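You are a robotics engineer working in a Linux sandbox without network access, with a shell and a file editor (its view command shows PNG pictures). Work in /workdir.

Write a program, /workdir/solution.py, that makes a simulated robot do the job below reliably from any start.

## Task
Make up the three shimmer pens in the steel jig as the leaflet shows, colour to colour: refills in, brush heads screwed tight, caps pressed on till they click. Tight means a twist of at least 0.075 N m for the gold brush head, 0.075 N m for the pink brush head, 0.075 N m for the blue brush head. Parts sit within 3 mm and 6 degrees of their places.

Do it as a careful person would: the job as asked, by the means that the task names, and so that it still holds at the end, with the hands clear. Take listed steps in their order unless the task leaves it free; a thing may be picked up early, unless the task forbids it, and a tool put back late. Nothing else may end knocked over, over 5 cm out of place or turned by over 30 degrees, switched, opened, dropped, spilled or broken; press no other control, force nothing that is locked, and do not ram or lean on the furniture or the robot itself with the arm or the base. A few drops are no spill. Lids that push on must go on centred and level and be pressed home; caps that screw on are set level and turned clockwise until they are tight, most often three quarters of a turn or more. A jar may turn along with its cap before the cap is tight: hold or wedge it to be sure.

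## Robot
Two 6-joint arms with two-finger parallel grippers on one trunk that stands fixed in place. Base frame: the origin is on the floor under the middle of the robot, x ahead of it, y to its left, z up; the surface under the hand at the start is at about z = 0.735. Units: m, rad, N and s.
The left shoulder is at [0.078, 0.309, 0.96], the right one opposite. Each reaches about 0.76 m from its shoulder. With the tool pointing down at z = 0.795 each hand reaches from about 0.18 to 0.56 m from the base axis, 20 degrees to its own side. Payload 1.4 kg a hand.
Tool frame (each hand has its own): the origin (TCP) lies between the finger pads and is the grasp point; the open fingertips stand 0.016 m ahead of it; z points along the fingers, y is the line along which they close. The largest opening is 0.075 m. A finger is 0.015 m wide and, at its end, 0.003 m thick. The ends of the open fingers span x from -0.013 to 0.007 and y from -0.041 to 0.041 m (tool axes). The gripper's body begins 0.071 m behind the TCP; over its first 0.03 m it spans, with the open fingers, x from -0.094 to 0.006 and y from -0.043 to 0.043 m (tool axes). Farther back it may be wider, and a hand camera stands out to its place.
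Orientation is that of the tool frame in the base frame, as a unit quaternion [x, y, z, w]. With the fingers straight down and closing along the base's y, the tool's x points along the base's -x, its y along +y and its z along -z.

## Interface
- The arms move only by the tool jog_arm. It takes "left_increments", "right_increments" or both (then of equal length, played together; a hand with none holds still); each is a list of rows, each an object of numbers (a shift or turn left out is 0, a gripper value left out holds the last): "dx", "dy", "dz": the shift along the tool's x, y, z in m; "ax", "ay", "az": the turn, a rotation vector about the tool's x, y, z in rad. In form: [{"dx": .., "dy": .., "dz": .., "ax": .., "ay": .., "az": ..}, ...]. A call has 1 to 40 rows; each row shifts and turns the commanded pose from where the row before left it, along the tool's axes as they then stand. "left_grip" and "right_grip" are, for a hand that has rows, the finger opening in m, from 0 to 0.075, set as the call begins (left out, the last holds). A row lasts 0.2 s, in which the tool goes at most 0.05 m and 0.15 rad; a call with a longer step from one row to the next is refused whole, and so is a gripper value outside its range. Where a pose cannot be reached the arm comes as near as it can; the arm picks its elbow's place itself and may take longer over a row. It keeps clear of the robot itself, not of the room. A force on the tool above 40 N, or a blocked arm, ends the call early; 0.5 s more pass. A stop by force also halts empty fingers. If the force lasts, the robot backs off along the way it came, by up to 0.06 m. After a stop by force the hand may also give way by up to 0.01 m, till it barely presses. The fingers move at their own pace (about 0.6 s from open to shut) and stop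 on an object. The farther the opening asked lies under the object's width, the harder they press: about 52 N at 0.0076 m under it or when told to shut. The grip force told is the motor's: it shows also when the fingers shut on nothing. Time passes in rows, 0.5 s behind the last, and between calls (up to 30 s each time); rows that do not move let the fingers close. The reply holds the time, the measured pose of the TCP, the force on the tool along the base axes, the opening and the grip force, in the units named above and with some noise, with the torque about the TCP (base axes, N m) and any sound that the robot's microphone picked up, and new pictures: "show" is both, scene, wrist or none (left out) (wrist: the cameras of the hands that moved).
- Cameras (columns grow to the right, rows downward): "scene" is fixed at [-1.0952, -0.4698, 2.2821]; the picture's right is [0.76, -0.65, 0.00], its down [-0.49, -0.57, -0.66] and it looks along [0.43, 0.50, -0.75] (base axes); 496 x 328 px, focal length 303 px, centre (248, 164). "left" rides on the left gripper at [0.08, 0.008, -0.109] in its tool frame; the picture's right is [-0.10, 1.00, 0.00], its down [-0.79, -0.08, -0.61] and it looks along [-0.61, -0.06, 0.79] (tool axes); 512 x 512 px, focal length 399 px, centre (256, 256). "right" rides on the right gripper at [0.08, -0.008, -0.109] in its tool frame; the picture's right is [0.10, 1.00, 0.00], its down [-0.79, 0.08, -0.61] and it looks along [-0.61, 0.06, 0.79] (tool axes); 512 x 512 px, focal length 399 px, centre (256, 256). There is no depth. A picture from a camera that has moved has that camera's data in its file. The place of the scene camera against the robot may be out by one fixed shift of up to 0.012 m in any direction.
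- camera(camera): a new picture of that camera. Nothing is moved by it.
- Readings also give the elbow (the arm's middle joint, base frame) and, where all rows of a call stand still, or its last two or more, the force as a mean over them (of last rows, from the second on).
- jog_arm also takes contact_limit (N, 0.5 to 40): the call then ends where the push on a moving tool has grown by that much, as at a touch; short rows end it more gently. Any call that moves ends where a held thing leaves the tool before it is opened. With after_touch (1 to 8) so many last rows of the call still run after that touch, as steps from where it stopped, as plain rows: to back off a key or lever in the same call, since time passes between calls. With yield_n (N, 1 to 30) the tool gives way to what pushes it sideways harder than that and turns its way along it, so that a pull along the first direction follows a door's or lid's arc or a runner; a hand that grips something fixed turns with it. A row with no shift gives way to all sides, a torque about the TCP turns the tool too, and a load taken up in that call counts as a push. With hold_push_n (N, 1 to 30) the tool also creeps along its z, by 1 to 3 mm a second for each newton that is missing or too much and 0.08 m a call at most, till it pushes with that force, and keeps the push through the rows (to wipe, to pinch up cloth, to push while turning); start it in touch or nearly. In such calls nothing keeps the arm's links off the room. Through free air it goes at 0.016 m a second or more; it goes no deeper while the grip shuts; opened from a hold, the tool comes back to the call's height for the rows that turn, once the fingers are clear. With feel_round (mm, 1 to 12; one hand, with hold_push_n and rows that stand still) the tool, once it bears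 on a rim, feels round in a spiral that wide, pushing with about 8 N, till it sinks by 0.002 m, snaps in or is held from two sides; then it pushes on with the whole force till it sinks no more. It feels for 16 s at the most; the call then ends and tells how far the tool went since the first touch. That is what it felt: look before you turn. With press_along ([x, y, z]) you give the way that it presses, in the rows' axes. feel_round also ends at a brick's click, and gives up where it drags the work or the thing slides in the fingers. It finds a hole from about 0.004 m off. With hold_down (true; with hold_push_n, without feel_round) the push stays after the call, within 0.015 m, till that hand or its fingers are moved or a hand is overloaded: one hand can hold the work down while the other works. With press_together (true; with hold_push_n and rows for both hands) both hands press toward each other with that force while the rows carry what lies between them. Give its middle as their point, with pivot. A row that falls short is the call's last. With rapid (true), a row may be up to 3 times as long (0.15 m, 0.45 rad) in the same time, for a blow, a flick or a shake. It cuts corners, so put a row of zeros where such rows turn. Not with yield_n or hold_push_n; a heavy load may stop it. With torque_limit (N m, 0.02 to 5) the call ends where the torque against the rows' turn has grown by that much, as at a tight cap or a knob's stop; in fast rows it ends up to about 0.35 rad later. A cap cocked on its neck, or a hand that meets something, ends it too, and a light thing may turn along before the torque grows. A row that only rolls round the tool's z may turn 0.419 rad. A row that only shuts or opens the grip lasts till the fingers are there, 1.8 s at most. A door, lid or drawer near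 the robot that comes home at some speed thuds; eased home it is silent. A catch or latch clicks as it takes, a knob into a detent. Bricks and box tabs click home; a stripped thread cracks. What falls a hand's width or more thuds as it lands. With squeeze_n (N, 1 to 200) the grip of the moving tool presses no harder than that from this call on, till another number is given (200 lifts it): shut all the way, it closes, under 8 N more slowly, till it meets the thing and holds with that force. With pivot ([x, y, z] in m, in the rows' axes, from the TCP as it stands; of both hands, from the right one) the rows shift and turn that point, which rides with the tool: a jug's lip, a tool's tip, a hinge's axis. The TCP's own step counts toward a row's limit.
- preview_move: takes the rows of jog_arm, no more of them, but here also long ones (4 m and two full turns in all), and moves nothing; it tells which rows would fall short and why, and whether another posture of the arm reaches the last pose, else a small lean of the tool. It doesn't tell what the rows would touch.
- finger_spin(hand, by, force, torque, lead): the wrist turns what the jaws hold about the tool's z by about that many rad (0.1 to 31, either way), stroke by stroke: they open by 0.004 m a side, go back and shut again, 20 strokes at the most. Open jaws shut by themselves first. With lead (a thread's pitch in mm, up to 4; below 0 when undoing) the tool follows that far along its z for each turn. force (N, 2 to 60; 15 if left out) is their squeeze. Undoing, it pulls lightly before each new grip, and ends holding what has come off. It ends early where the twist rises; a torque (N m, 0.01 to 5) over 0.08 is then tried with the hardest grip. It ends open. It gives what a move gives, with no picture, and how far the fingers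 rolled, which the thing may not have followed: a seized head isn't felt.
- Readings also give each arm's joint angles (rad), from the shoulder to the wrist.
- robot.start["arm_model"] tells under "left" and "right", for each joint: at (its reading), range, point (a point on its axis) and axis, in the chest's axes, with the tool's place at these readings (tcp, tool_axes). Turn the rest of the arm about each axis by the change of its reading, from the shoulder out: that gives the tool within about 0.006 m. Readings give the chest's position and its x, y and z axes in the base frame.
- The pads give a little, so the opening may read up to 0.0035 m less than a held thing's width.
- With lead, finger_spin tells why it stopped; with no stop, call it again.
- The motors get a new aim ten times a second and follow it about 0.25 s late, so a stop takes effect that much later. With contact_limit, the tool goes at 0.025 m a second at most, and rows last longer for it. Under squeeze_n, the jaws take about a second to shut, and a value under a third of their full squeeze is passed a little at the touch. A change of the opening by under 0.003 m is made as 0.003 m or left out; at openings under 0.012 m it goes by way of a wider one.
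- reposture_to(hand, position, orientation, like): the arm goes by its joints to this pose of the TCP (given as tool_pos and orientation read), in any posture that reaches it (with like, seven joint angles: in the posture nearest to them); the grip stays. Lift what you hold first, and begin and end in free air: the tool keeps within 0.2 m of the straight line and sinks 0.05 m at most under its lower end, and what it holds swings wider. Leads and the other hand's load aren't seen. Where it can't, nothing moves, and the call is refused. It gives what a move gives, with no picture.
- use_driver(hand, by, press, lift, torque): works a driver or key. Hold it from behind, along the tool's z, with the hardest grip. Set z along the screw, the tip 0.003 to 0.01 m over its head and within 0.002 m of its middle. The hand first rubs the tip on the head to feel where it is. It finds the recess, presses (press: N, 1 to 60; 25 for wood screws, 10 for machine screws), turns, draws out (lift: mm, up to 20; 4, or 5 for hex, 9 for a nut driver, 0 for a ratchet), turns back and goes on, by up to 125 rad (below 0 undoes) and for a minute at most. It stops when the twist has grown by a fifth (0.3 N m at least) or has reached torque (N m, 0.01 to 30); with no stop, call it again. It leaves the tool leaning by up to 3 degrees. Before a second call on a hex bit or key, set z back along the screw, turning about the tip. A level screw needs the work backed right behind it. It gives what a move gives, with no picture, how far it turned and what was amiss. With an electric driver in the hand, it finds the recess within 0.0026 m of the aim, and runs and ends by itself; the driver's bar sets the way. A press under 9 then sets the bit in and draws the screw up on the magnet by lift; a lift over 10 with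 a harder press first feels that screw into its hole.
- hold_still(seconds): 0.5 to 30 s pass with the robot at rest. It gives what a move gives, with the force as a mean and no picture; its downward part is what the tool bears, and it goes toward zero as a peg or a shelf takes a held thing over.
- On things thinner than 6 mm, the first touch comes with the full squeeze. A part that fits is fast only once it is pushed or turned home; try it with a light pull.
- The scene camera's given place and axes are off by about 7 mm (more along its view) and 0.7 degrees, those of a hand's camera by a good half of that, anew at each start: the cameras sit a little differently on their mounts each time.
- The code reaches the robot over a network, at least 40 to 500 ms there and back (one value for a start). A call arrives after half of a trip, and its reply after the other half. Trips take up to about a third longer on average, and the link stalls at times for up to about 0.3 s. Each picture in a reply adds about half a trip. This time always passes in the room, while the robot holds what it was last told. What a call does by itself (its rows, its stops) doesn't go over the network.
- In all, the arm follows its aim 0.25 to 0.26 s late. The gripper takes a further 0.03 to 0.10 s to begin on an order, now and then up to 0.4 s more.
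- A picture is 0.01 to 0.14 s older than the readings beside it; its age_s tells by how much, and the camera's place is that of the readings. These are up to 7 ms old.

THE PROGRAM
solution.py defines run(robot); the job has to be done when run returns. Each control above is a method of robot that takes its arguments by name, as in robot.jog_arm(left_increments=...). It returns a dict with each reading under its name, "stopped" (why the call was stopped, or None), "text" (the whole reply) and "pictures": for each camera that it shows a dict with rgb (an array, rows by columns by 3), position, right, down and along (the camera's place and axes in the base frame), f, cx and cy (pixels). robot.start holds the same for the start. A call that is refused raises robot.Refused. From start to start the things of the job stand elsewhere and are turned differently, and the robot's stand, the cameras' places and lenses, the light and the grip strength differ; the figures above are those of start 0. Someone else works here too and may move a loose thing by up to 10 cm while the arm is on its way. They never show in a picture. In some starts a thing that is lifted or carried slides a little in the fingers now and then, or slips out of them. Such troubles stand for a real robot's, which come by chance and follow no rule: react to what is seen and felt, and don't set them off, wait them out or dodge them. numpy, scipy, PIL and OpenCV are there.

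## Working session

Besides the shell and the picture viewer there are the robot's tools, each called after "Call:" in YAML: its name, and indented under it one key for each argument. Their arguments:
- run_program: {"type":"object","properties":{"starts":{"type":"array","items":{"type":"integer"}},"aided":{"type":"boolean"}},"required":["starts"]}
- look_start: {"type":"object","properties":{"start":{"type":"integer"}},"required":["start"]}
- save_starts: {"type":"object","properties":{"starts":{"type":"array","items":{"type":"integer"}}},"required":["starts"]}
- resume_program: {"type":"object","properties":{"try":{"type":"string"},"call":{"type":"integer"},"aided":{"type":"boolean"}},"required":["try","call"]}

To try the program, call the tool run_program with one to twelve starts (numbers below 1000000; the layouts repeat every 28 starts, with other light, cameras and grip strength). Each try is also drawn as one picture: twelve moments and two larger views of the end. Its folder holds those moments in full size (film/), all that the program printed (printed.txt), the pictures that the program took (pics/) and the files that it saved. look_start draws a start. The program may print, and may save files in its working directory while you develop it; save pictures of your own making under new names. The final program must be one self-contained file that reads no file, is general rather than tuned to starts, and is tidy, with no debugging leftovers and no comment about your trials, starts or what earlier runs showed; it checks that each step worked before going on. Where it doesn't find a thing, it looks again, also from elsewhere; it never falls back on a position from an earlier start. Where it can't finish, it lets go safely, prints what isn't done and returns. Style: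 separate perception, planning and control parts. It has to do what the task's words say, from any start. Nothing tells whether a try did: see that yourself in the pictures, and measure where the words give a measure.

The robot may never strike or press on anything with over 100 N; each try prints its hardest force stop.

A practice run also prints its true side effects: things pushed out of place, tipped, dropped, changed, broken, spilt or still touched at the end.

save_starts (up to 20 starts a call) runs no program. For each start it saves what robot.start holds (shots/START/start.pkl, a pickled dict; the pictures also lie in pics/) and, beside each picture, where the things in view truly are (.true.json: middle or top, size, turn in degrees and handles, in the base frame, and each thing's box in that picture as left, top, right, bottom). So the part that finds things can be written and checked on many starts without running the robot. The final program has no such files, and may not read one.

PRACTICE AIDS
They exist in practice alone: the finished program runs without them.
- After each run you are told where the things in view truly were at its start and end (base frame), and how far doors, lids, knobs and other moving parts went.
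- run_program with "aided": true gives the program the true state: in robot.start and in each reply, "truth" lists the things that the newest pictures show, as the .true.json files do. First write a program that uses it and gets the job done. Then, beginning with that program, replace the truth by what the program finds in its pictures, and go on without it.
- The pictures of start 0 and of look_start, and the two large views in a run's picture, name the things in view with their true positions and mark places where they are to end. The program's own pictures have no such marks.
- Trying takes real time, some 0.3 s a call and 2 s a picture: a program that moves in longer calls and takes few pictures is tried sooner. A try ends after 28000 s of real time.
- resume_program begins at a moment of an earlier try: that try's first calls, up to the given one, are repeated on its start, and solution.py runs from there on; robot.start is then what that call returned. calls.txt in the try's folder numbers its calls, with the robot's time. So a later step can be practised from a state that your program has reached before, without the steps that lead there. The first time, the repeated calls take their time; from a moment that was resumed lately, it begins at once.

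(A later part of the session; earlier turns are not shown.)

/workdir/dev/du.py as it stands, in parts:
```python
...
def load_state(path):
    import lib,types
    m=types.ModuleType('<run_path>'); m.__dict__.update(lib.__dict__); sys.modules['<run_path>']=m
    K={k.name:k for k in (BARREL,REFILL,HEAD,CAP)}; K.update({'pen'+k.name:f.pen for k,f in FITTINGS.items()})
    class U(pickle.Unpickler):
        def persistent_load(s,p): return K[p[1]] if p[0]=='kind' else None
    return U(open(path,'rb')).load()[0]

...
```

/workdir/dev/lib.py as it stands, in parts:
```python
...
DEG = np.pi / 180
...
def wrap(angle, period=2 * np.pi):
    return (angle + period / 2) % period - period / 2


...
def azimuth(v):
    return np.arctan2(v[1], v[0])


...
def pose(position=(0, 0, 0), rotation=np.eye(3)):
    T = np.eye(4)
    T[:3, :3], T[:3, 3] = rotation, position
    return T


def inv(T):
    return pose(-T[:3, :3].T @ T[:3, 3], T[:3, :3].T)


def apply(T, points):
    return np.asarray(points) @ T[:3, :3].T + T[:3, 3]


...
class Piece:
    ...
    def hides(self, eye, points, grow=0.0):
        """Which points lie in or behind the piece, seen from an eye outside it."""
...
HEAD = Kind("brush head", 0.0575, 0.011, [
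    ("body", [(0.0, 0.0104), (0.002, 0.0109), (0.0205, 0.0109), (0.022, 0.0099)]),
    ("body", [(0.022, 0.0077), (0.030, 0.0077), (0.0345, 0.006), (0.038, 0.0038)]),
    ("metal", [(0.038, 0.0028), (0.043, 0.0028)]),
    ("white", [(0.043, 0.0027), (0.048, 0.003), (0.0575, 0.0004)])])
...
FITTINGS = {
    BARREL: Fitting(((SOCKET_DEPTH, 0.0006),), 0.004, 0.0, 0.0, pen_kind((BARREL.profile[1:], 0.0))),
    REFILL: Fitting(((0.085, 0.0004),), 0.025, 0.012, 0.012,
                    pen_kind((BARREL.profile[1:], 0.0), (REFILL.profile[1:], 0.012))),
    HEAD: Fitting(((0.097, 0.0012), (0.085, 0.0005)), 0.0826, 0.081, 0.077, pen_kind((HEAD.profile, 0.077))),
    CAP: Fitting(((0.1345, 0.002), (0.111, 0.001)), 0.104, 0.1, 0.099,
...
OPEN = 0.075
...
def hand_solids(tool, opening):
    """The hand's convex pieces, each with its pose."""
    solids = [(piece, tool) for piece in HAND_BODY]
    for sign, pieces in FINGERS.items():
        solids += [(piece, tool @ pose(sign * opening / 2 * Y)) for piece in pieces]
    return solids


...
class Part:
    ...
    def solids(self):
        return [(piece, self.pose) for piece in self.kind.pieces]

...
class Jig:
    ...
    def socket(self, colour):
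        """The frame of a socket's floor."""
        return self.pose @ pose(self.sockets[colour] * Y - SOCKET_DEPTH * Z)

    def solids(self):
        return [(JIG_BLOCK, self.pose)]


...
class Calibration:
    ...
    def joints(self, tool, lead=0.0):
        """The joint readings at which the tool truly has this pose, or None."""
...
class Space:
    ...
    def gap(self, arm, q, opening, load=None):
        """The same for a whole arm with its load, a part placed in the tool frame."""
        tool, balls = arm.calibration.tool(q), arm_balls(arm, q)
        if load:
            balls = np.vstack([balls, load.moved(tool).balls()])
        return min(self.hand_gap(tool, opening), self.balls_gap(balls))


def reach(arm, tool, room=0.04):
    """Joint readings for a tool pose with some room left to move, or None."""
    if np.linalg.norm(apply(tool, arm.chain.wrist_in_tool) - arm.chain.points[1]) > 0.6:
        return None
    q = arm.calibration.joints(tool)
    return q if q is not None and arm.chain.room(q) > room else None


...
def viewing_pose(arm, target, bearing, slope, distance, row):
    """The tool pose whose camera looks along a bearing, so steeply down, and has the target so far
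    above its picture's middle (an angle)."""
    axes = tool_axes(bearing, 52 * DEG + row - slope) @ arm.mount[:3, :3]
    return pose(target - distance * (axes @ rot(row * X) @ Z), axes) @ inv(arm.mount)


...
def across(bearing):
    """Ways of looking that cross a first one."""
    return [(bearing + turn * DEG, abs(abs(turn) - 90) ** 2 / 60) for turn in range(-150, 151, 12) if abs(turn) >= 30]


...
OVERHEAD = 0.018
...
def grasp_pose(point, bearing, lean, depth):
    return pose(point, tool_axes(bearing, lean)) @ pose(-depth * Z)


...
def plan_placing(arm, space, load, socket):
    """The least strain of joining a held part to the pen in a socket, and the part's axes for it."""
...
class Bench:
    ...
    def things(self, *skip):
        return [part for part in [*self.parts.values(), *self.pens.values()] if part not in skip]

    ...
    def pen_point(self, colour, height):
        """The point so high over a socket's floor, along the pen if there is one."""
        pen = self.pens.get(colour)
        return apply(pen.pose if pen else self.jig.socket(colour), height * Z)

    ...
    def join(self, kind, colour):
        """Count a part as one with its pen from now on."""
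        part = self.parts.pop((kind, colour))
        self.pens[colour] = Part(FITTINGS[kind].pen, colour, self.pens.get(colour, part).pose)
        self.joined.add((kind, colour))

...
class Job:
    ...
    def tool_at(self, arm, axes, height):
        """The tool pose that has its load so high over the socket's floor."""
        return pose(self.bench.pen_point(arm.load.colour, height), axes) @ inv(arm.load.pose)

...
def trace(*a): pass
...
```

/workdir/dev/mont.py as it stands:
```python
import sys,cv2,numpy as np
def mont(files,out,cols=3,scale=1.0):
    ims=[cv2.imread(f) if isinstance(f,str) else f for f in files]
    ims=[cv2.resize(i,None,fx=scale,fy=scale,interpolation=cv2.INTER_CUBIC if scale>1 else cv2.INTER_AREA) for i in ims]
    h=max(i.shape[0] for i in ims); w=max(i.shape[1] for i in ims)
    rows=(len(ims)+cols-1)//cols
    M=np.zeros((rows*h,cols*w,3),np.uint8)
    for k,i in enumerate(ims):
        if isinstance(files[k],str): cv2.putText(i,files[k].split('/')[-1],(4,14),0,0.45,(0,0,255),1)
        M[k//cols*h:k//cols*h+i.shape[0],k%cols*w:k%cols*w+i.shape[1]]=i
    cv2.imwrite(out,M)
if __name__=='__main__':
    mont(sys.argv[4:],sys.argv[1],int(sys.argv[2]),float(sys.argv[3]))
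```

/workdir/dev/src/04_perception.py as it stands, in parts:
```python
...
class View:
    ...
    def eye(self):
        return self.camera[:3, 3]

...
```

Call:
run_program:
  starts: [0,1,2,4,5,6,7,8,9,10,11,12]

```text
start 0: the program ran to its end; ended at 1550 s after 1053 calls; force stops 0; side effects: none; picture: runs/031_start0/film.png
truly, at the start (base frame, m): gold pen barrel middle [0.47, 0.15, 0.783], turned -90.0 degrees; blue pen barrel middle [0.47, 0.205, 0.783], turned -90.0 degrees; gold brush head middle [0.445, -0.37, 0.751], turned -128.0 degrees; pink brush head middle [0.477, -0.198, 0.752], turned 161.0 degrees; blue pen cap middle [0.574, -0.421, 0.749], turned -140.0 degrees; blue t-shirt middle [0.391, -0.806, 0.765], its own corners (two of the hem, then the upper outer ends) [[0.359, -0.818, 0.744], [0.385, -0.825, 0.736], [0.449, -0.893, 0.736], [0.364, -0.707, 0.737]], the middle of its top edge [0.435, -0.79, 0.737], 21% lying open
truly, at the end (base frame, m): gold pen barrel middle [0.505, -0.01, 0.791], turned -152.0 degrees; pink pen barrel middle [0.505, -0.07, 0.791], turned -150.0 degrees; pink shimmer refill middle [0.505, -0.071, 0.803], turned -119.0 degrees; blue pen barrel middle [0.505, -0.13, 0.791], turned -150.0 degrees; blue shimmer refill middle [0.505, -0.131, 0.803], turned -109.0 degrees; gold brush head middle [0.505, -0.01, 0.856], turned -165.0 degrees; gold pen cap middle [0.505, -0.01, 0.87], turned -40.0 degrees; pink brush head middle [0.427, -0.376, 0.749], turned -12.0 degrees; pink pen cap middle [0.529, -0.22, 0.752], turned 50.0 degrees; blue brush head middle [0.425, -0.232, 0.749], turned -164.0 degrees; blue pen cap middle [0.574, -0.421, 0.749], turned -140.0 degrees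; steel pen jig middle [0.505, -0.07, 0.756], turned -90.0 degrees; green project board middle [0.555, -0.07, 0.749], turned -90.0 degrees
Not done: the pink brush head (there is no clear way for the left arm).
Not done: the pink cap (not reached).
Not done: the blue brush head (there is no clear way for the left arm).
Not done: the blue cap (not reached).

start 1: the program ran to its end; ended at 2682 s after 1908 calls; force stops 0; side effects: none; picture: runs/031_start1/film.png
truly, at the start (base frame, m): gold pen barrel middle [0.47, 0.2, 0.783], turned -90.0 degrees; gold shimmer refill middle [0.57, 0.145, 0.783], turned -90.0 degrees; pink pen barrel middle [0.47, 0.145, 0.783], turned -90.0 degrees; blue pen barrel middle [0.47, 0.255, 0.783], turned -90.0 degrees; gold brush head middle [0.538, -0.283, 0.752], turned -138.0 degrees; gold pen cap middle [0.578, -0.289, 0.752], turned 150.0 degrees; pink brush head middle [0.318, -0.143, 0.743], turned -45.0 degrees; pink pen cap middle [0.597, -0.438, 0.746], turned -99.0 degrees; blue brush head middle [0.41, -0.264, 0.752], turned -161.0 degrees; blue pen cap middle [0.627, -0.261, 0.752], turned -143.0 degrees; steel pen jig middle [0.505, -0.02, 0.756], turned -90.0 degrees; green project board middle [0.555, -0.02, 0.749], turned -90.0 degrees
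truly, at the end (base frame, m): gold pen barrel middle [0.504, 0.039, 0.791], turned -153.0 degrees; pink pen barrel middle [0.504, -0.02, 0.791], turned -150.0 degrees; pink shimmer refill middle [0.505, -0.021, 0.803], turned -118.0 degrees; blue pen barrel middle [0.504, -0.081, 0.791], turned -150.0 degrees; blue shimmer refill middle [0.504, -0.081, 0.803], turned -118.0 degrees; gold brush head middle [0.504, 0.039, 0.856], turned -141.0 degrees; gold pen cap middle [0.504, 0.039, 0.87], turned -160.0 degrees; pink brush head middle [0.426, -0.308, 0.749], turned -126.0 degrees; pink pen cap middle [0.597, -0.438, 0.746], turned -99.0 degrees; blue brush head middle [0.449, -0.206, 0.749], turned 2.0 degrees; blue pen cap middle [0.627, -0.264, 0.752], turned -79.0 degrees; steel pen jig middle [0.504, -0.02, 0.756], turned -90.0 degrees; green project board middle [0.554, -0.02, 0.749], turned -90.0 degrees
Not done: the gold cap (the place of the gold pen is not as it was).
Not done: the pink brush head (there is no clear way for the left arm).
Not done: the pink cap (not reached).
Not done: the blue brush head (there is no clear way for the left arm).
Not done: the blue cap (not reached).

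start 2: the program ran to its end; ended at 2369 s after 1498 calls; force stops 0; side effects: none; picture: runs/031_start2/film.png
truly, at the start (base frame, m): pink pen barrel middle [0.47, 0.195, 0.783], turned -90.0 degrees; pink shimmer refill middle [0.57, 0.305, 0.783], turned -90.0 degrees; pink pen cap middle [0.634, -0.133, 0.752], turned -139.0 degrees; blue brush head middle [0.383, -0.222, 0.746], turned 69.0 degrees; blue pen cap middle [0.568, -0.321, 0.749], turned -26.0 degrees; blue t-shirt middle [0.391, -0.706, 0.765], its own corners (two of the hem, then the upper outer ends) [[0.359, -0.718, 0.744], [0.385, -0.724, 0.736], [0.45, -0.793, 0.736], [0.364, -0.607, 0.737]], the middle of its top edge [0.435, -0.69, 0.737], 21% lying open
truly, at the end (base frame, m): pink pen barrel middle [0.505, 0.03, 0.791], turned -90.0 degrees; pink shimmer refill middle [0.505, 0.03, 0.803], turned -120.0 degrees; blue pen barrel middle [0.505, -0.03, 0.791], turned -152.0 degrees; gold pen cap middle [0.505, 0.09, 0.87], turned 176.0 degrees; pink brush head middle [0.428, -0.277, 0.749], turned -176.0 degrees; pink pen cap middle [0.634, -0.133, 0.752], turned -140.0 degrees; blue brush head middle [0.505, -0.03, 0.856], turned -167.0 degrees; blue pen cap middle [0.505, -0.03, 0.87], turned -156.0 degrees; steel pen jig middle [0.505, 0.03, 0.756], turned -90.0 degrees; green project board middle [0.555, 0.03, 0.749], turned -90.0 degrees; blue t-shirt middle [0.391, -0.706, 0.765], its own corners (two of the hem, then the upper outer ends) [[0.359, -0.718, 0.744], [0.385, -0.724, 0.736], [0.45, -0.793, 0.736], [0.364, -0.607, 0.737]], the middle of its top edge [0.435, -0.69, 0.737], 21% lying open
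Not done: the pink brush head (there is no clear way for the left arm).
Not done: the pink cap (not reached).

start 4: the program ran to its end; ended at 29 s after 25 calls; force stops 0; side effects: none; picture: runs/031_start4/film.png
truly, at the start (base frame, m): gold pen barrel middle [0.47, 0.25, 0.783], turned -90.0 degrees; pink pen barrel middle [0.47, 0.195, 0.783], turned -90.0 degrees; blue pen barrel middle [0.47, 0.305, 0.783], turned -90.0 degrees; gold brush head middle [0.354, -0.222, 0.743], turned 34.0 degrees; gold pen cap middle [0.541, -0.106, 0.751], turned 140.0 degrees; pink brush head middle [0.358, -0.115, 0.743], turned -128.0 degrees; pink pen cap middle [0.65, -0.284, 0.752], turned -70.0 degrees; blue brush head middle [0.511, -0.23, 0.752], turned 170.0 degrees; blue pen cap middle [0.575, -0.286, 0.752], turned -98.0 degrees; steel pen jig middle [0.505, 0.03, 0.756], turned -90.0 degrees; green project board middle [0.555, 0.03, 0.749], turned -90.0 degrees
truly, at the end (base frame, m): gold pen barrel middle [0.47, 0.25, 0.783], turned -90.0 degrees; pink pen barrel middle [0.47, 0.195, 0.783], turned -90.0 degrees; blue pen barrel middle [0.47, 0.305, 0.783], turned -90.0 degrees; gold pen cap middle [0.541, -0.106, 0.751], turned 140.0 degrees; pink brush head middle [0.358, -0.115, 0.743], turned -128.0 degrees; pink pen cap middle [0.65, -0.284, 0.752], turned -70.0 degrees; blue brush head middle [0.511, -0.23, 0.752], turned 170.0 degrees; blue pen cap middle [0.575, -0.286, 0.752], turned -98.0 degrees; steel pen jig middle [0.505, 0.03, 0.756], turned -90.0 degrees; green project board middle [0.555, 0.03, 0.749], turned -90.0 degrees; blue t-shirt middle [0.391, -0.706, 0.765], its own corners (two of the hem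, then the upper outer ends) [[0.359, -0.718, 0.744], [0.385, -0.725, 0.736], [0.449, -0.793, 0.736], [0.364, -0.607, 0.737]], the middle of its top edge [0.435, -0.69, 0.737], 21% lying open
Cannot go on: there is no clear way for the left arm.
Not done: the gold barrel (not reached).
Not done: the gold refill (not reached).
Not done: the gold brush head (not reached).
Not done: the gold cap (not reached).
Not done: the pink barrel (not reached).
Not done: the pink refill (not reached).
Not done: the pink brush head (not reached).
Not done: the pink cap (not reached).
Not done: the blue barrel (not reached).
Not done: the blue refill (not reached).
Not done: the blue brush head (not reached).
Not done: the blue cap (not reached).

start 5: the program ran to its end; ended at 5013 s after 3274 calls; force stops 0; side effects: none; picture: runs/031_start5/film.png
truly, at the start (base frame, m): gold pen barrel middle [0.47, 0.3, 0.783], turned -90.0 degrees; pink pen barrel middle [0.47, 0.245, 0.783], turned -90.0 degrees; pink shimmer refill middle [0.57, 0.355, 0.783], turned -90.0 degrees; blue pen barrel middle [0.47, 0.355, 0.783], turned -90.0 degrees; blue shimmer refill middle [0.57, 0.3, 0.783], turned -90.0 degrees; gold brush head middle [0.41, -0.28, 0.743], turned -163.0 degrees; gold pen cap middle [0.589, -0.118, 0.751], turned 127.0 degrees; pink brush head middle [0.442, -0.053, 0.752], turned 151.0 degrees; blue brush head middle [0.368, -0.193, 0.745], turned 142.0 degrees; blue pen cap middle [0.638, -0.065, 0.752], turned 155.0 degrees; steel pen jig middle [0.505, 0.08, 0.756], turned -90.0 degrees; green project board middle [0.555, 0.08, 0.749], turned -90.0 degrees
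truly, at the end (base frame, m): pink pen barrel middle [0.501, 0.079, 0.791], turned -150.0 degrees; pink shimmer refill middle [0.502, 0.079, 0.803], turned -120.0 degrees; blue pen barrel middle [0.501, 0.019, 0.791], turned -150.0 degrees; pink brush head middle [0.422, -0.227, 0.749], turned -141.0 degrees; pink pen cap middle [0.6, -0.329, 0.746], turned -117.0 degrees; blue brush head middle [0.501, 0.019, 0.856], turned 170.0 degrees; blue pen cap middle [0.501, 0.019, 0.87], turned -131.0 degrees; steel pen jig middle [0.501, 0.079, 0.756], turned -91.0 degrees; green project board middle [0.552, 0.079, 0.749], turned -90.0 degrees; blue t-shirt middle [0.391, -0.656, 0.765], its own corners (two of the hem, then the upper outer ends) [[0.359, -0.668, 0.744], [0.385, -0.674, 0.736], [0.449, -0.743, 0.736], [0.364, -0.557, 0.737]], the middle of its top edge [0.435, -0.64, 0.737], 21% lying open
Not done: the gold cap (the place of the gold pen is not as it was).
Not done: the pink brush head (there is no clear way for the left arm).
Not done: the pink cap (not reached).

start 6: the program ran to its end; ended at 1893 s after 1050 calls; force stops 0; side effects: none; picture: runs/031_start6/film.png
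truly, at the start (base frame, m): gold pen barrel middle [0.47, 0.25, 0.783], turned -90.0 degrees; gold shimmer refill middle [0.57, 0.195, 0.783], turned -90.0 degrees; pink pen barrel middle [0.47, 0.195, 0.783], turned -90.0 degrees; blue pen barrel middle [0.47, 0.305, 0.783], turned -90.0 degrees; gold brush head middle [0.408, -0.224, 0.752], turned -173.0 degrees; gold pen cap middle [0.575, -0.083, 0.752], turned -44.0 degrees; pink brush head middle [0.416, -0.116, 0.752], turned 146.0 degrees; pink pen cap middle [0.624, -0.286, 0.752], turned -8.0 degrees; blue brush head middle [0.412, -0.321, 0.745], turned -143.0 degrees; blue pen cap middle [0.635, -0.125, 0.752], turned 22.0 degrees; steel pen jig middle [0.505, 0.03, 0.756], turned -90.0 degrees; green project board middle [0.555, 0.03, 0.749], turned -90.0 degrees
truly, at the end (base frame, m): gold pen barrel middle [0.505, 0.09, 0.791], turned -90.0 degrees; pink pen barrel middle [0.505, 0.03, 0.791], turned -150.0 degrees; pink shimmer refill middle [0.505, 0.03, 0.803], turned -122.0 degrees; blue pen barrel middle [0.505, -0.03, 0.791], turned -150.0 degrees; blue shimmer refill middle [0.505, -0.03, 0.803], turned -117.0 degrees; gold brush head middle [0.505, 0.09, 0.856], turned -133.0 degrees; gold pen cap middle [0.505, 0.09, 0.87], turned -89.0 degrees; pink brush head middle [0.426, -0.273, 0.751], turned 18.0 degrees; pink pen cap middle [0.624, -0.288, 0.752], turned -95.0 degrees; blue brush head middle [0.488, -0.09, 0.749], turned 41.0 degrees; blue pen cap middle [0.637, -0.126, 0.752], turned -43.0 degrees; steel pen jig middle [0.505, 0.03, 0.756], turned -90.0 degrees; green project board middle [0.555, 0.03, 0.749], turned -90.0 degrees
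Not done: the pink brush head (there is no clear way for the left arm).
Not done: the pink cap (not reached).
Not done: the blue brush head (no hand can take the blue brush head where it is).
Not done: the blue cap (not reached).

start 7: the program ran to its end; ended at 1951 s after 1439 calls; force stops 0; side effects: none; picture: runs/031_start7/film.png
truly, at the start (base frame, m): gold pen barrel middle [0.47, 0.2, 0.783], turned -90.0 degrees; pink pen barrel middle [0.47, 0.145, 0.783], turned -90.0 degrees; blue pen barrel middle [0.47, 0.255, 0.783], turned -90.0 degrees; gold brush head middle [0.509, -0.223, 0.752], turned 145.0 degrees; gold pen cap middle [0.65, -0.253, 0.752], turned 166.0 degrees; pink brush head middle [0.41, -0.186, 0.752], turned 87.0 degrees; pink pen cap middle [0.632, -0.192, 0.752], turned 74.0 degrees; blue brush head middle [0.38, -0.292, 0.745], turned -67.0 degrees; blue pen cap middle [0.535, -0.15, 0.752], turned -65.0 degrees; blue t-shirt middle [0.391, -0.756, 0.765], its own corners (two of the hem, then the upper outer ends) [[0.359, -0.768, 0.744], [0.385, -0.774, 0.736], [0.45, -0.843, 0.736], [0.364, -0.657, 0.737]], the middle of its top edge [0.435, -0.74, 0.737], 21% lying open
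truly, at the end (base frame, m): gold pen barrel middle [0.505, 0.04, 0.791], turned -91.0 degrees; pink pen barrel middle [0.505, -0.02, 0.791], turned -150.0 degrees; pink shimmer refill middle [0.505, -0.02, 0.803], turned -119.0 degrees; blue pen barrel middle [0.505, -0.08, 0.791], turned -153.0 degrees; gold brush head middle [0.505, 0.04, 0.856], turned -171.0 degrees; gold pen cap middle [0.505, 0.04, 0.87], turned -106.0 degrees; pink brush head middle [0.426, -0.183, 0.751], turned -153.0 degrees; pink pen cap middle [0.634, -0.19, 0.752], turned 43.0 degrees; blue brush head middle [0.505, -0.08, 0.856], turned -142.0 degrees; blue pen cap middle [0.417, -0.31, 0.752], turned 137.0 degrees; steel pen jig middle [0.505, -0.02, 0.756], turned -90.0 degrees; green project board middle [0.555, -0.02, 0.749], turned -90.0 degrees
Not done: the pink brush head (there is no clear way for the left arm).
Not done: the pink cap (not reached).
Not done: the blue cap (there is no clear way for the left arm).

start 8: the program ran to its end; ended at 2071 s after 1480 calls; force stops 0; side effects: none; picture: runs/031_start8/film.png
truly, at the start (base frame, m): gold pen barrel middle [0.47, 0.15, 0.783], turned -90.0 degrees; pink pen barrel middle [0.47, 0.095, 0.783], turned -90.0 degrees; blue pen barrel middle [0.47, 0.205, 0.783], turned -90.0 degrees; blue shimmer refill middle [0.57, 0.15, 0.783], turned -90.0 degrees; gold brush head middle [0.436, -0.405, 0.754], turned -136.0 degrees; gold pen cap middle [0.533, -0.22, 0.751], turned 102.0 degrees; pink brush head middle [0.38, -0.23, 0.745], turned -112.0 degrees; pink pen cap middle [0.657, -0.197, 0.752], turned 29.0 degrees; steel pen jig middle [0.505, -0.07, 0.756], turned -90.0 degrees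; green project board middle [0.555, -0.07, 0.749], turned -90.0 degrees
truly, at the end (base frame, m): gold pen barrel middle [0.505, -0.01, 0.791], turned -152.0 degrees; pink pen barrel middle [0.505, -0.07, 0.791], turned -150.0 degrees; blue pen barrel middle [0.505, -0.13, 0.791], turned -150.0 degrees; blue shimmer refill middle [0.506, -0.13, 0.803], turned -108.0 degrees; gold brush head middle [0.505, -0.01, 0.856], turned -162.0 degrees; gold pen cap middle [0.505, -0.01, 0.87], turned -162.0 degrees; pink brush head middle [0.428, -0.252, 0.751], turned -133.0 degrees; pink pen cap middle [0.657, -0.197, 0.752], turned 29.0 degrees; blue brush head middle [0.427, -0.354, 0.752], turned 8.0 degrees; blue pen cap middle [0.627, -0.382, 0.752], turned -71.0 degrees; steel pen jig middle [0.505, -0.07, 0.756], turned -90.0 degrees; green project board middle [0.555, -0.07, 0.749], turned -90.0 degrees
Not done: the pink brush head (there is no clear way for the left arm).
Not done: the pink cap (not reached).
Not done: the blue brush head (there is no clear way for the left arm).
Not done: the blue cap (not reached).

start 9: the program ran to its end; ended at 5880 s after 3479 calls; force stops 0; side effects: none; picture: runs/031_start9/film.png
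truly, at the start (base frame, m): gold pen barrel middle [0.47, 0.3, 0.783], turned -90.0 degrees; pink pen barrel middle [0.47, 0.245, 0.783], turned -90.0 degrees; pink shimmer refill middle [0.57, 0.355, 0.783], turned -90.0 degrees; blue pen barrel middle [0.47, 0.355, 0.783], turned -90.0 degrees; gold brush head middle [0.519, -0.178, 0.752], turned 46.0 degrees; blue t-shirt middle [0.391, -0.656, 0.765], its own corners (two of the hem, then the upper outer ends) [[0.359, -0.668, 0.744], [0.385, -0.675, 0.736], [0.449, -0.743, 0.736], [0.364, -0.557, 0.737]], the middle of its top edge [0.435, -0.64, 0.737], 21% lying open
truly, at the end (base frame, m): pink pen barrel middle [0.505, 0.08, 0.791], turned -92.0 degrees; pink shimmer refill middle [0.505, 0.08, 0.803], turned -118.0 degrees; blue pen barrel middle [0.504, 0.02, 0.791], turned -150.0 degrees; pink pen cap middle [0.613, -0.22, 0.751], turned 22.0 degrees; blue brush head middle [0.504, 0.02, 0.856], turned -133.0 degrees; blue pen cap middle [0.504, 0.02, 0.87], turned -105.0 degrees; steel pen jig middle [0.504, 0.08, 0.756], turned -90.0 degrees; green project board middle [0.555, 0.08, 0.749], turned -90.0 degrees; blue t-shirt middle [0.391, -0.656, 0.765], its own corners (two of the hem, then the upper outer ends) [[0.359, -0.668, 0.744], [0.385, -0.675, 0.736], [0.449, -0.743, 0.736], [0.364, -0.557, 0.737]], the middle of its top edge [0.435, -0.64, 0.737], 21% lying open
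Not done: the gold cap (the gold cap did not click).
Not done: the pink brush head (the pink brush head is not to be seen).
Not done: the pink cap (not reached).

start 10: the program ran to its end; ended at 2046 s after 1740 calls; force stops 0; side effects: none; picture: runs/031_start10/film.png
truly, at the start (base frame, m): gold pen barrel middle [0.47, 0.1, 0.783], turned -90.0 degrees; pink pen barrel middle [0.47, 0.045, 0.783], turned -90.0 degrees; blue pen barrel middle [0.47, 0.155, 0.783], turned -90.0 degrees; blue shimmer refill middle [0.57, 0.1, 0.783], turned -90.0 degrees; gold brush head middle [0.343, -0.307, 0.743], turned 28.0 degrees; gold pen cap middle [0.619, -0.28, 0.752], turned -148.0 degrees; pink brush head middle [0.4, -0.252, 0.752], turned -127.0 degrees; pink pen cap middle [0.521, -0.289, 0.752], turned -22.0 degrees; blue brush head middle [0.463, -0.44, 0.752], turned -76.0 degrees; blue pen cap middle [0.662, -0.369, 0.752], turned 56.0 degrees; steel pen jig middle [0.505, -0.12, 0.756], turned -90.0 degrees; green project board middle [0.555, -0.12, 0.749], turned -90.0 degrees
truly, at the end (base frame, m): gold pen barrel middle [0.505, -0.06, 0.791], turned -152.0 degrees; pink pen barrel middle [0.505, -0.12, 0.791], turned -150.0 degrees; blue pen barrel middle [0.505, -0.18, 0.791], turned -150.0 degrees; blue shimmer refill middle [0.505, -0.181, 0.803], turned -127.0 degrees; gold brush head middle [0.505, -0.06, 0.856], turned -111.0 degrees; gold pen cap middle [0.505, -0.06, 0.87], turned -135.0 degrees; pink brush head middle [0.424, -0.26, 0.749], turned 58.0 degrees; pink pen cap middle [0.522, -0.287, 0.752], turned 65.0 degrees; blue brush head middle [0.425, -0.404, 0.752], turned 177.0 degrees; blue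 pen cap middle [0.664, -0.37, 0.752], turned -24.0 degrees; steel pen jig middle [0.505, -0.12, 0.756], turned -90.0 degrees; green project board middle [0.555, -0.12, 0.749], turned -90.0 degrees
Not done: the gold cap (the place of the gold pen is not as it was).
Not done: the pink brush head (there is no clear way for the left arm).
Not done: the pink cap (not reached).
Not done: the blue brush head (there is no clear way for the left arm).
Not done: the blue cap (not reached).

start 11: the program ran to its end; ended at 2285 s after 1520 calls; force stops 0; side effects: none; picture: runs/031_start11/film.png
truly, at the start (base frame, m): gold pen barrel middle [0.47, 0.3, 0.783], turned -90.0 degrees; pink pen barrel middle [0.47, 0.245, 0.783], turned -90.0 degrees; pink shimmer refill middle [0.57, 0.355, 0.783], turned -90.0 degrees; blue pen barrel middle [0.47, 0.355, 0.783], turned -90.0 degrees; blue shimmer refill middle [0.57, 0.3, 0.783], turned -90.0 degrees; gold brush head middle [0.431, -0.27, 0.745], turned 20.0 degrees; gold pen cap middle [0.522, -0.066, 0.752], turned 158.0 degrees; pink brush head middle [0.364, -0.058, 0.743], turned 166.0 degrees; pink pen cap middle [0.61, -0.085, 0.752], turned 111.0 degrees; blue brush head middle [0.486, -0.212, 0.752], turned -3.0 degrees; blue pen cap middle [0.588, -0.039, 0.752], turned -17.0 degrees; steel pen jig middle [0.505, 0.08, 0.756], turned -90.0 degrees; green project board middle [0.555, 0.08, 0.749], turned -90.0 degrees
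truly, at the end (base frame, m): gold pen barrel middle [0.505, 0.14, 0.791], turned -92.0 degrees; pink pen barrel middle [0.505, 0.08, 0.791], turned -90.0 degrees; pink shimmer refill middle [0.504, 0.081, 0.803], turned -131.0 degrees; blue pen barrel middle [0.505, 0.02, 0.791], turned -92.0 degrees; gold pen cap middle [0.505, 0.14, 0.87], turned -152.0 degrees; pink brush head middle [0.425, -0.223, 0.751], turned -155.0 degrees; pink pen cap middle [0.612, -0.083, 0.752], turned 47.0 degrees; blue brush head middle [0.505, 0.02, 0.856], turned -165.0 degrees; blue pen cap middle [0.505, 0.02, 0.87], turned -162.0 degrees; steel pen jig middle [0.505, 0.08, 0.756], turned -90.0 degrees; green project board middle [0.555, 0.08, 0.749], turned -90.0 degrees; blue t-shirt middle [0.391, -0.656, 0.765], its own corners (two of the hem, then the upper outer ends) [[0.359, -0.668, 0.744], [0.385, -0.675, 0.736], [0.449, -0.743, 0.736], [0.364, -0.557, 0.737]], the middle of its top edge [0.435, -0.64, 0.737], 21% lying open
Not done: the gold cap (the place of the gold pen is not as it was).
Not done: the pink brush head (there is no clear way for the left arm).
Not done: the pink cap (not reached).

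start 12: the program ran to its end; ended at 2002 s after 1484 calls; force stops 0; side effects: none; picture: runs/031_start12/film.png
truly, at the start (base frame, m): gold pen barrel middle [0.47, 0.15, 0.783], turned -90.0 degrees; pink pen barrel middle [0.47, 0.095, 0.783], turned -90.0 degrees; blue pen barrel middle [0.47, 0.205, 0.783], turned -90.0 degrees; gold brush head middle [0.45, -0.348, 0.751], turned 135.0 degrees; gold pen cap middle [0.569, -0.43, 0.749], turned -101.0 degrees; pink brush head middle [0.349, -0.163, 0.743], turned -19.0 degrees; pink pen cap middle [0.627, -0.406, 0.752], turned -91.0 degrees; blue brush head middle [0.547, -0.285, 0.752], turned 71.0 degrees; blue pen cap middle [0.642, -0.282, 0.752], turned 131.0 degrees; steel pen jig middle [0.505, -0.07, 0.756], turned -90.0 degrees; green project board middle [0.555, -0.07, 0.749], turned -90.0 degrees
truly, at the end (base frame, m): gold pen barrel middle [0.491, -0.008, 0.791], turned -148.0 degrees; pink pen barrel middle [0.497, -0.068, 0.791], turned -145.0 degrees; pink shimmer refill middle [0.497, -0.068, 0.803], turned -115.0 degrees; blue pen barrel middle [0.502, -0.128, 0.791], turned -145.0 degrees; blue shimmer refill middle [0.502, -0.128, 0.803], turned -133.0 degrees; gold brush head middle [0.491, -0.008, 0.856], turned -168.0 degrees; gold pen cap middle [0.491, -0.008, 0.87], turned -154.0 degrees; pink brush head middle [0.426, -0.256, 0.752], turned 47.0 degrees; pink pen cap middle [0.627, -0.406, 0.752], turned -91.0 degrees; blue brush head middle [0.429, -0.335, 0.749], turned -100.0 degrees; blue pen cap middle [0.642, -0.282, 0.752], turned 131.0 degrees; steel pen jig middle [0.497, -0.068, 0.756], turned -85.0 degrees; green project board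 middle [0.555, -0.07, 0.749], turned -90.0 degrees
Not done: the pink brush head (there is no clear way for the left arm).
Not done: the pink cap (not reached).
Not done: the blue brush head (there is no clear way for the left arm).
Not done: the blue cap (not reached).
```

```bash
cd /workdir && cat > dev/sum.sh <<'E'
#!/bin/bash
# sum.sh run-number : troubles per start
for d in $(ls -d /workdir/runs/$1_start* | sort -t t -k3 -n); do echo "== $(basename $d) $(grep END $d/trace.txt) missed $(grep -c MISSED $d/trace.txt) relays $(grep -c ' relay' $d/trace.txt)"; grep -E "TROUBLE|!!|REFUSED|CRASH" $d/trace.txt | grep -v "snap None" | awk '{n=$1; $1="";$2=""; if ($0!=last) {if (c>1) printf " x%d",c; if (last!="") printf "\n"; printf "   %s%s",n,substr($0,1,150); c=1; last=$0} else c++} END {if (c>1) printf " x%d",c; if (last!="") printf "\n"}' | sed 's/TROUBLE //'; done
E
chmod +x dev/sum.sh; dev/sum.sh 031
```

```text
== 031_start0 1053 1550 END wall 1061 cpu 166 missed 0 relays 4
   743  brush head pink there is no clear way for the left arm x5
   794  brush head blue there is no clear way for the left arm x5
   842  brush head pink there is no clear way for the left arm x5
   917  brush head blue there is no clear way for the left arm x5
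== 031_start1 1908 2682 END wall 1751 cpu 207 missed 4 relays 2
   1040  brush head gold the gold brush head does not sit in its place
   1055  brush head gold the gold brush head is no longer on its pen
   1069  brush head gold the place of the gold pen is not as it was x2
   1265  brush head pink there is no clear way for the left arm x5
   1339  brush head blue there is no clear way for the left arm x5
   1392  brush head pink there is no clear way for the left arm x5
   1441  brush head blue there is no clear way for the left arm x5
   1543  cap gold the place of the gold pen is not as it was x10
== 031_start2 1498 2369 END wall 1407 cpu 199 missed 0 relays 6
   546  brush head gold the gold brush head is no longer on its pen
   560  brush head gold the place of the gold pen is not as it was x3
   970  brush head pink there is no clear way for the left arm x10
   1252  cap gold the gold cap is no longer where it was
== 031_start4   25   29 END wall 17 cpu 3 missed 0 relays 0
== 031_start5 3274 5013 END wall 3109 cpu 318 missed 8 relays 5
   647  brush head gold the place of the gold pen is not as it was x5
   844  brush head pink there is no clear way for the left arm x5
   1245  brush head gold the place of the gold pen is not as it was x3
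   1424  brush head pink there is no clear way for the left arm x5
   1536  cap gold the place of the gold pen is not as it was x5
   2897  cap blue the blue cap is not to be made out in the fingers x4
   2943  cap blue the blue cap is the wrong way up
   2972  cap gold the place of the gold pen is not as it was x5
   3147  cap blue the blue cap is no longer where it was
== 031_start6 1050 1893 END wall 1184 cpu 199 missed 0 relays 3
   688  brush head pink there is no clear way for the left arm x5
   755  brush head blue the blue brush head is no longer where it was
   779  brush head blue no hand can take the blue brush head where it is x4
   825  brush head pink there is no clear way for the left arm x5
   861  brush head blue no hand can take the blue brush head where it is x5
   1003  cap gold the place of the gold pen is not as it was
== 031_start7 1439 1951 END wall 1351 cpu 178 missed 7 relays 3
   666  brush head pink there is no clear way for the left arm x5
   885  brush head blue the blue brush head does not find its way in
   893  brush head blue there is no clear way for the left arm x4
   967  brush head pink there is no clear way for the left arm x5
   1360  cap blue there is no clear way for the left arm x10
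== 031_start8 1480 2071 END wall 1379 cpu 199 missed 6 relays 2
   549  brush head gold the gold brush head is not where it seemed to be
   966  brush head gold the gold brush head does not find its way in
   1165  brush head pink there is no clear way for the left arm x5
   1244  brush head blue there is no clear way for the left arm x5
   1288  brush head pink there is no clear way for the left arm x5
   1338  brush head blue there is no clear way for the left arm x5
== 031_start9 3479 5880 END wall 2827 cpu 395 missed 1 relays 3
   400  brush head gold the gold brush head is no longer where it was
   525  brush head gold the place of the gold pen is not as it was x3
   884  brush head pink the pink brush head is not to be seen x10
   2637  cap gold the place of the gold pen is not as it was x5
   3013  cap blue the blue cap is not to be made out in the fingers x3
   3202  cap blue there is no clear way for the left arm x2
   3234  cap gold the place of the gold pen is not as it was x4
   3390  cap gold the gold cap did not click
== 031_start10 1740 2046 END wall 1415 cpu 193 missed 15 relays 2
   520  refill blue the blue refill does not find its way in
   1040  brush head gold the gold brush head does not find its way in
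   1249  brush head pink there is no clear way for the left arm x5
   1300  brush head blue there is no clear way for the left arm x5
   1344  brush head pink there is no clear way for the left arm x5
   1387  brush head blue there is no clear way for the left arm x5
   1463  cap gold there is no clear way for the left arm x5
   1559  cap gold the place of the gold pen is not as it was x5
== 031_start11 1520 2285 END wall 1377 cpu 163 missed 0 relays 2
   695  brush head pink there is no clear way for the left arm x10
   1059  cap gold the place of the gold pen is not as it was x3
   1196  cap gold the gold cap did not click x6
   1499  cap gold the place of the gold pen is not as it was
== 031_start12 1484 2002 END wall 1421 cpu 178 missed 12 relays 2
   280  barrel gold the gold barrel will not go down
   458  barrel gold the gold barrel does not find its way in
   471  barrel gold the place of the gold pen is not as it was
   975  brush head gold the gold brush head does not find its way in
   1190  brush head pink there is no clear way for the left arm x5
   1272  brush head blue there is no clear way for the left arm x5
   1324  brush head pink there is no clear way for the left arm x5
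   1370  brush head blue there is no clear way for the left arm x5
```

```bash
cd /workdir && cat runs/031_start4/trace.txt; tail -8 runs/031_start4/calls.txt; ls runs/031_start4/pics; sed -n '/ 6[0-9][0-9] /,/ 743 /p' runs/031_start11/trace.txt | grep -B8 -m1 "no clear" | cut -c1-220
```

```text
   7   10 mount left 1.0
  25   29 END wall 17 cpu 3
18 19.9 s reposture_to
19 19.9 s camera
20 23.9 s jog_arm
21 24.7 s jog_arm
22 25.5 s reposture_to
23 27.7 s jog_arm
24 28.5 s jog_arm
25 29.3 s reposture_to
000_left.json
000_left.png
000_right.json
000_right.png
000_scene.json
000_scene.png
006_left.json
006_left.png
008_left.json
008_left.png
012_left.json
012_left.png
017_left.json
017_left.png
022_left.json
022_left.png
 664 1018   stroke idle 0.06 twist 0.20 turned 960
 667 1021  on pen True ['0.46', '0.59/35 d0.12[-1.11 -0.33 -0.  ]'] 0.44 height 76.5
 667 1021 CHECKPOINT head_gold wall 732 cpu 97
 678 1037 options pink [[(0.78, [369.0, -69.0]), (0.48, [371.0, -65.0]), (0.39, [365.0, -44.0])], [(0.6, [368.0, -62.0]), (0.56, [362.0, -50.0]), (0.53, [364.0, -63.0])]]
 678 1037 direct pink brush head right [369.09 -68.58 744.54] [ 0.36 -0.91 -0.19] cost 0.00 lean 73 open 0.040 
 682 1044  pre True support 0.62 presence 0.95 [-0.49  0.21  0.    0.09  0.03 29.75]
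 689 1053  settled [  0.23   0.08  -1.   -16.86 -23.45  11.02]
 690 1055  width 0.0205
 695 1067 TROUBLE brush head pink there is no clear way for the left arm
```

```bash
cd /workdir && R=runs/031_start4/pics; python3 dev/mont.py /tmp/m.png 4 0.75 $(ls $R/*left.png | sort -n)
```

```text
(no output)
```

View /tmp/m.png

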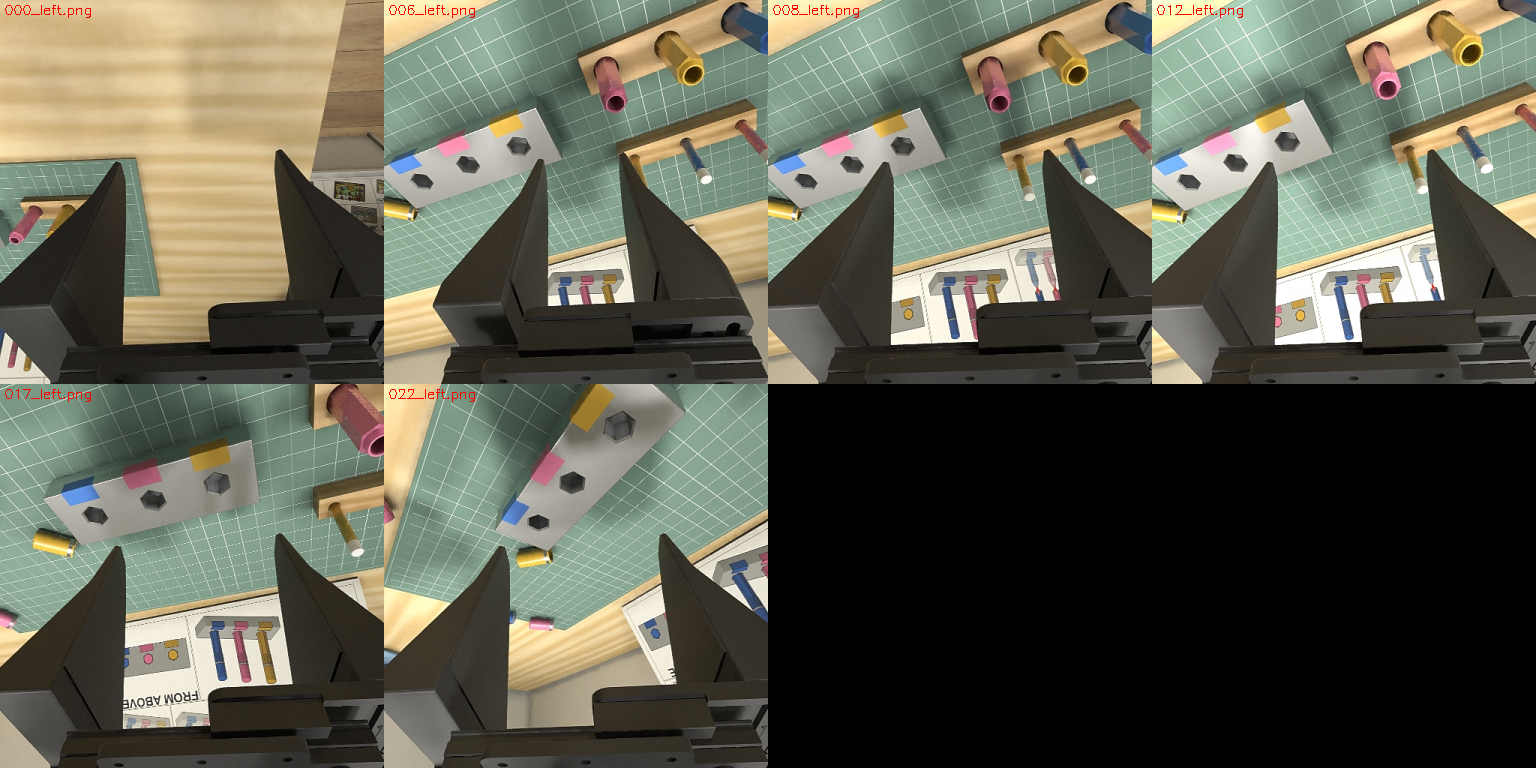

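```bash
cd /workdir/dev && cat > t33.py <<'P'
from du import *
import collections
job=load_state('/workdir/runs/031_start11/state_head_gold.pkl'); b=job.bench; arm=job.rig.right; eye=job.rig.left
for colour in ('pink','blue'):
  for lean in (55,63,73):
    pen=b.pens[colour]; fitting=FITTINGS[HEAD]; top=fitting.mouths[0][0]
    arm.load=Part(HEAD,colour,inv(grasp_pose(0.012*Z,0,lean*DEG,0.008))); arm.opening=0.0205
    cost,axes=plan_placing(arm,b.space(pen),arm.load,b.jig.socket(colour))
    tools=[job.tool_at(arm,axes,top),job.tool_at(arm,axes,fitting.rest)@pose(-0.02*Z)]
    arm.q=arm.calibration.joints(job.tool_at(arm,axes,top+OVERHEAD))
    readings=[q for q in map(arm.calibration.joints,tools) if q is not None]+[arm.q]
    space=b.space(others=[(arm,q,0.04) for q in readings])
    points=np.array([b.pen_point(colour,top+r) for r in (-0.03,0,0.02)])
    own=azimuth(tools[0][:3,1])-np.pi/2
    print(colour,lean,'cost %.2f bearing %.0f'%(cost,own/DEG))
    for bearing,c in across(own):
        row=[]
        for tip in (-20,-10,0,10,20):
          r=''
          for scale in (1.0,1.2,1.45):
            why=set()
            for rw in (15,22,8):
                tool=viewing_pose(eye,points.mean(0),bearing,(35+tip)*DEG,0.22*scale,rw*DEG); e=(tool@eye.mount)[:3,3]
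                q=reach(eye,tool)
                if q is None: why.add('5r'); continue
                if space.gap(eye,q,OPEN)<=0.018: why.add('4c'); continue
                if any(p.hides(apply(inv(w),e),apply(inv(w),points)).any() for p,w in hand_solids(tools[0],0.0205)): why.add('3h'); continue
                if any(p.hides(apply(inv(w),e),apply(inv(w),points),0.0).any() for t in b.things(pen) for p,w in t.solids()): why.add('2P'); continue
                if any(p.hides(apply(inv(w),e),apply(inv(w),points),0.008).any() for t in b.things(pen) for p,w in t.solids()): why.add('1p'); continue
                why.add('0+')
            r+=min(why)[1]
          row.append(r)
        if any(x!='rrr' for x in row): print('   %5.0f (%4.0f)'%(wrap(bearing)/DEG,wrap(bearing-own)/DEG),' '.join(row))
P
python3 t33.py
```

```text
pink 55 cost 0.09 bearing 30
     -96 (-126) cPr ccr crr rrr rrr
     -84 (-114) chh chh cch ccr rrr
     -72 (-102) chh chh cch ccc crr
     -60 ( -90) chh cch cch ccc ccr
     -48 ( -78) cch cch ccc ccc ccc
     -36 ( -66) cch cch ccc ccc ccc
     -24 ( -54) cch ccc ccc ccc ccc
     -12 ( -42) ccc ccc ccc ccc ccc
       0 ( -30) ccc ccc ccc ccc ccc
pink 63 cost 0.10 bearing 30
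     -96 (-126) PPr cpr crr rrr rrr
     -84 (-114) cPP chh cch ccr rrr
     -72 (-102) chh chh cch cch crr
     -60 ( -90) chh cch cch ccc ccr
     -48 ( -78) cch cch ccc ccc ccc
     -36 ( -66) cch ccc ccc ccc ccc
     -24 ( -54) cch ccc ccc ccc ccc
     -12 ( -42) ccc ccc ccc ccc ccc
       0 ( -30) ccc ccc ccc ccc ccc
pink 73 cost 0.22 bearing 20
     -94 (-114) cPr chr crr crr rrr
     -82 (-102) chh chh cch ccr crr
     -70 ( -90) chh cch cch cch ccr
     -58 ( -78) cch cch cch ccc ccr
     -46 ( -66) cch ccc ccc ccc ccc
     -34 ( -54) ccc ccc ccc ccc ccc
     -22 ( -42) ccc ccc ccc ccc ccc
     -10 ( -30) ccc ccc ccc ccc ccc
      50 (  30) crr crr crr rrr rrr
blue 55 cost 0.04 bearing 30
     -96 (-126) cpr cpr crr rrr rrr
     -84 (-114) chh chh cch ccr rrr
     -72 (-102) chh chh cch cch rrr
     -60 ( -90) chh cch cch ccc rrr
     -48 ( -78) cch cch ccc ccc rrr
     -36 ( -66) cch cch ccc ccc rcr
     -24 ( -54) cch ccc ccc ccc rcr
     -12 ( -42) ccc ccc ccc ccc rrr
       0 ( -30) ccc ccc ccc ccc rrr
blue 63 cost 0.05 bearing 30
     -96 (-126) ppr cpr crr rrr rrr
     -84 (-114) cPP chh cch ccr rrr
     -72 (-102) chh chh cch cch rrr
     -60 ( -90) chh cch cch ccc rrr
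     -48 ( -78) cch cch cch ccc rrr
     -36 ( -66) cch cch ccc ccc rcr
     -24 ( -54) cch ccc ccc ccc rcr
     -12 ( -42) ccc ccc ccc ccc rrr
       0 ( -30) ccc ccc ccc ccc rrr
blue 73 cost 0.06 bearing 30
     -96 (-126) ppr cpr crr rrr rrr
     -84 (-114) cPP chh chh ccr rrr
     -72 (-102) chh chh cch cch rrr
     -60 ( -90) chh cch cch cch rrr
     -48 ( -78) cch cch cch ccc rrr
     -36 ( -66) cch cch ccc ccc rcr
     -24 ( -54) ccc ccc ccc ccc rcr
     -12 ( -42) ccc ccc ccc ccc rrr
       0 ( -30) ccc ccc ccc ccc rrr
```

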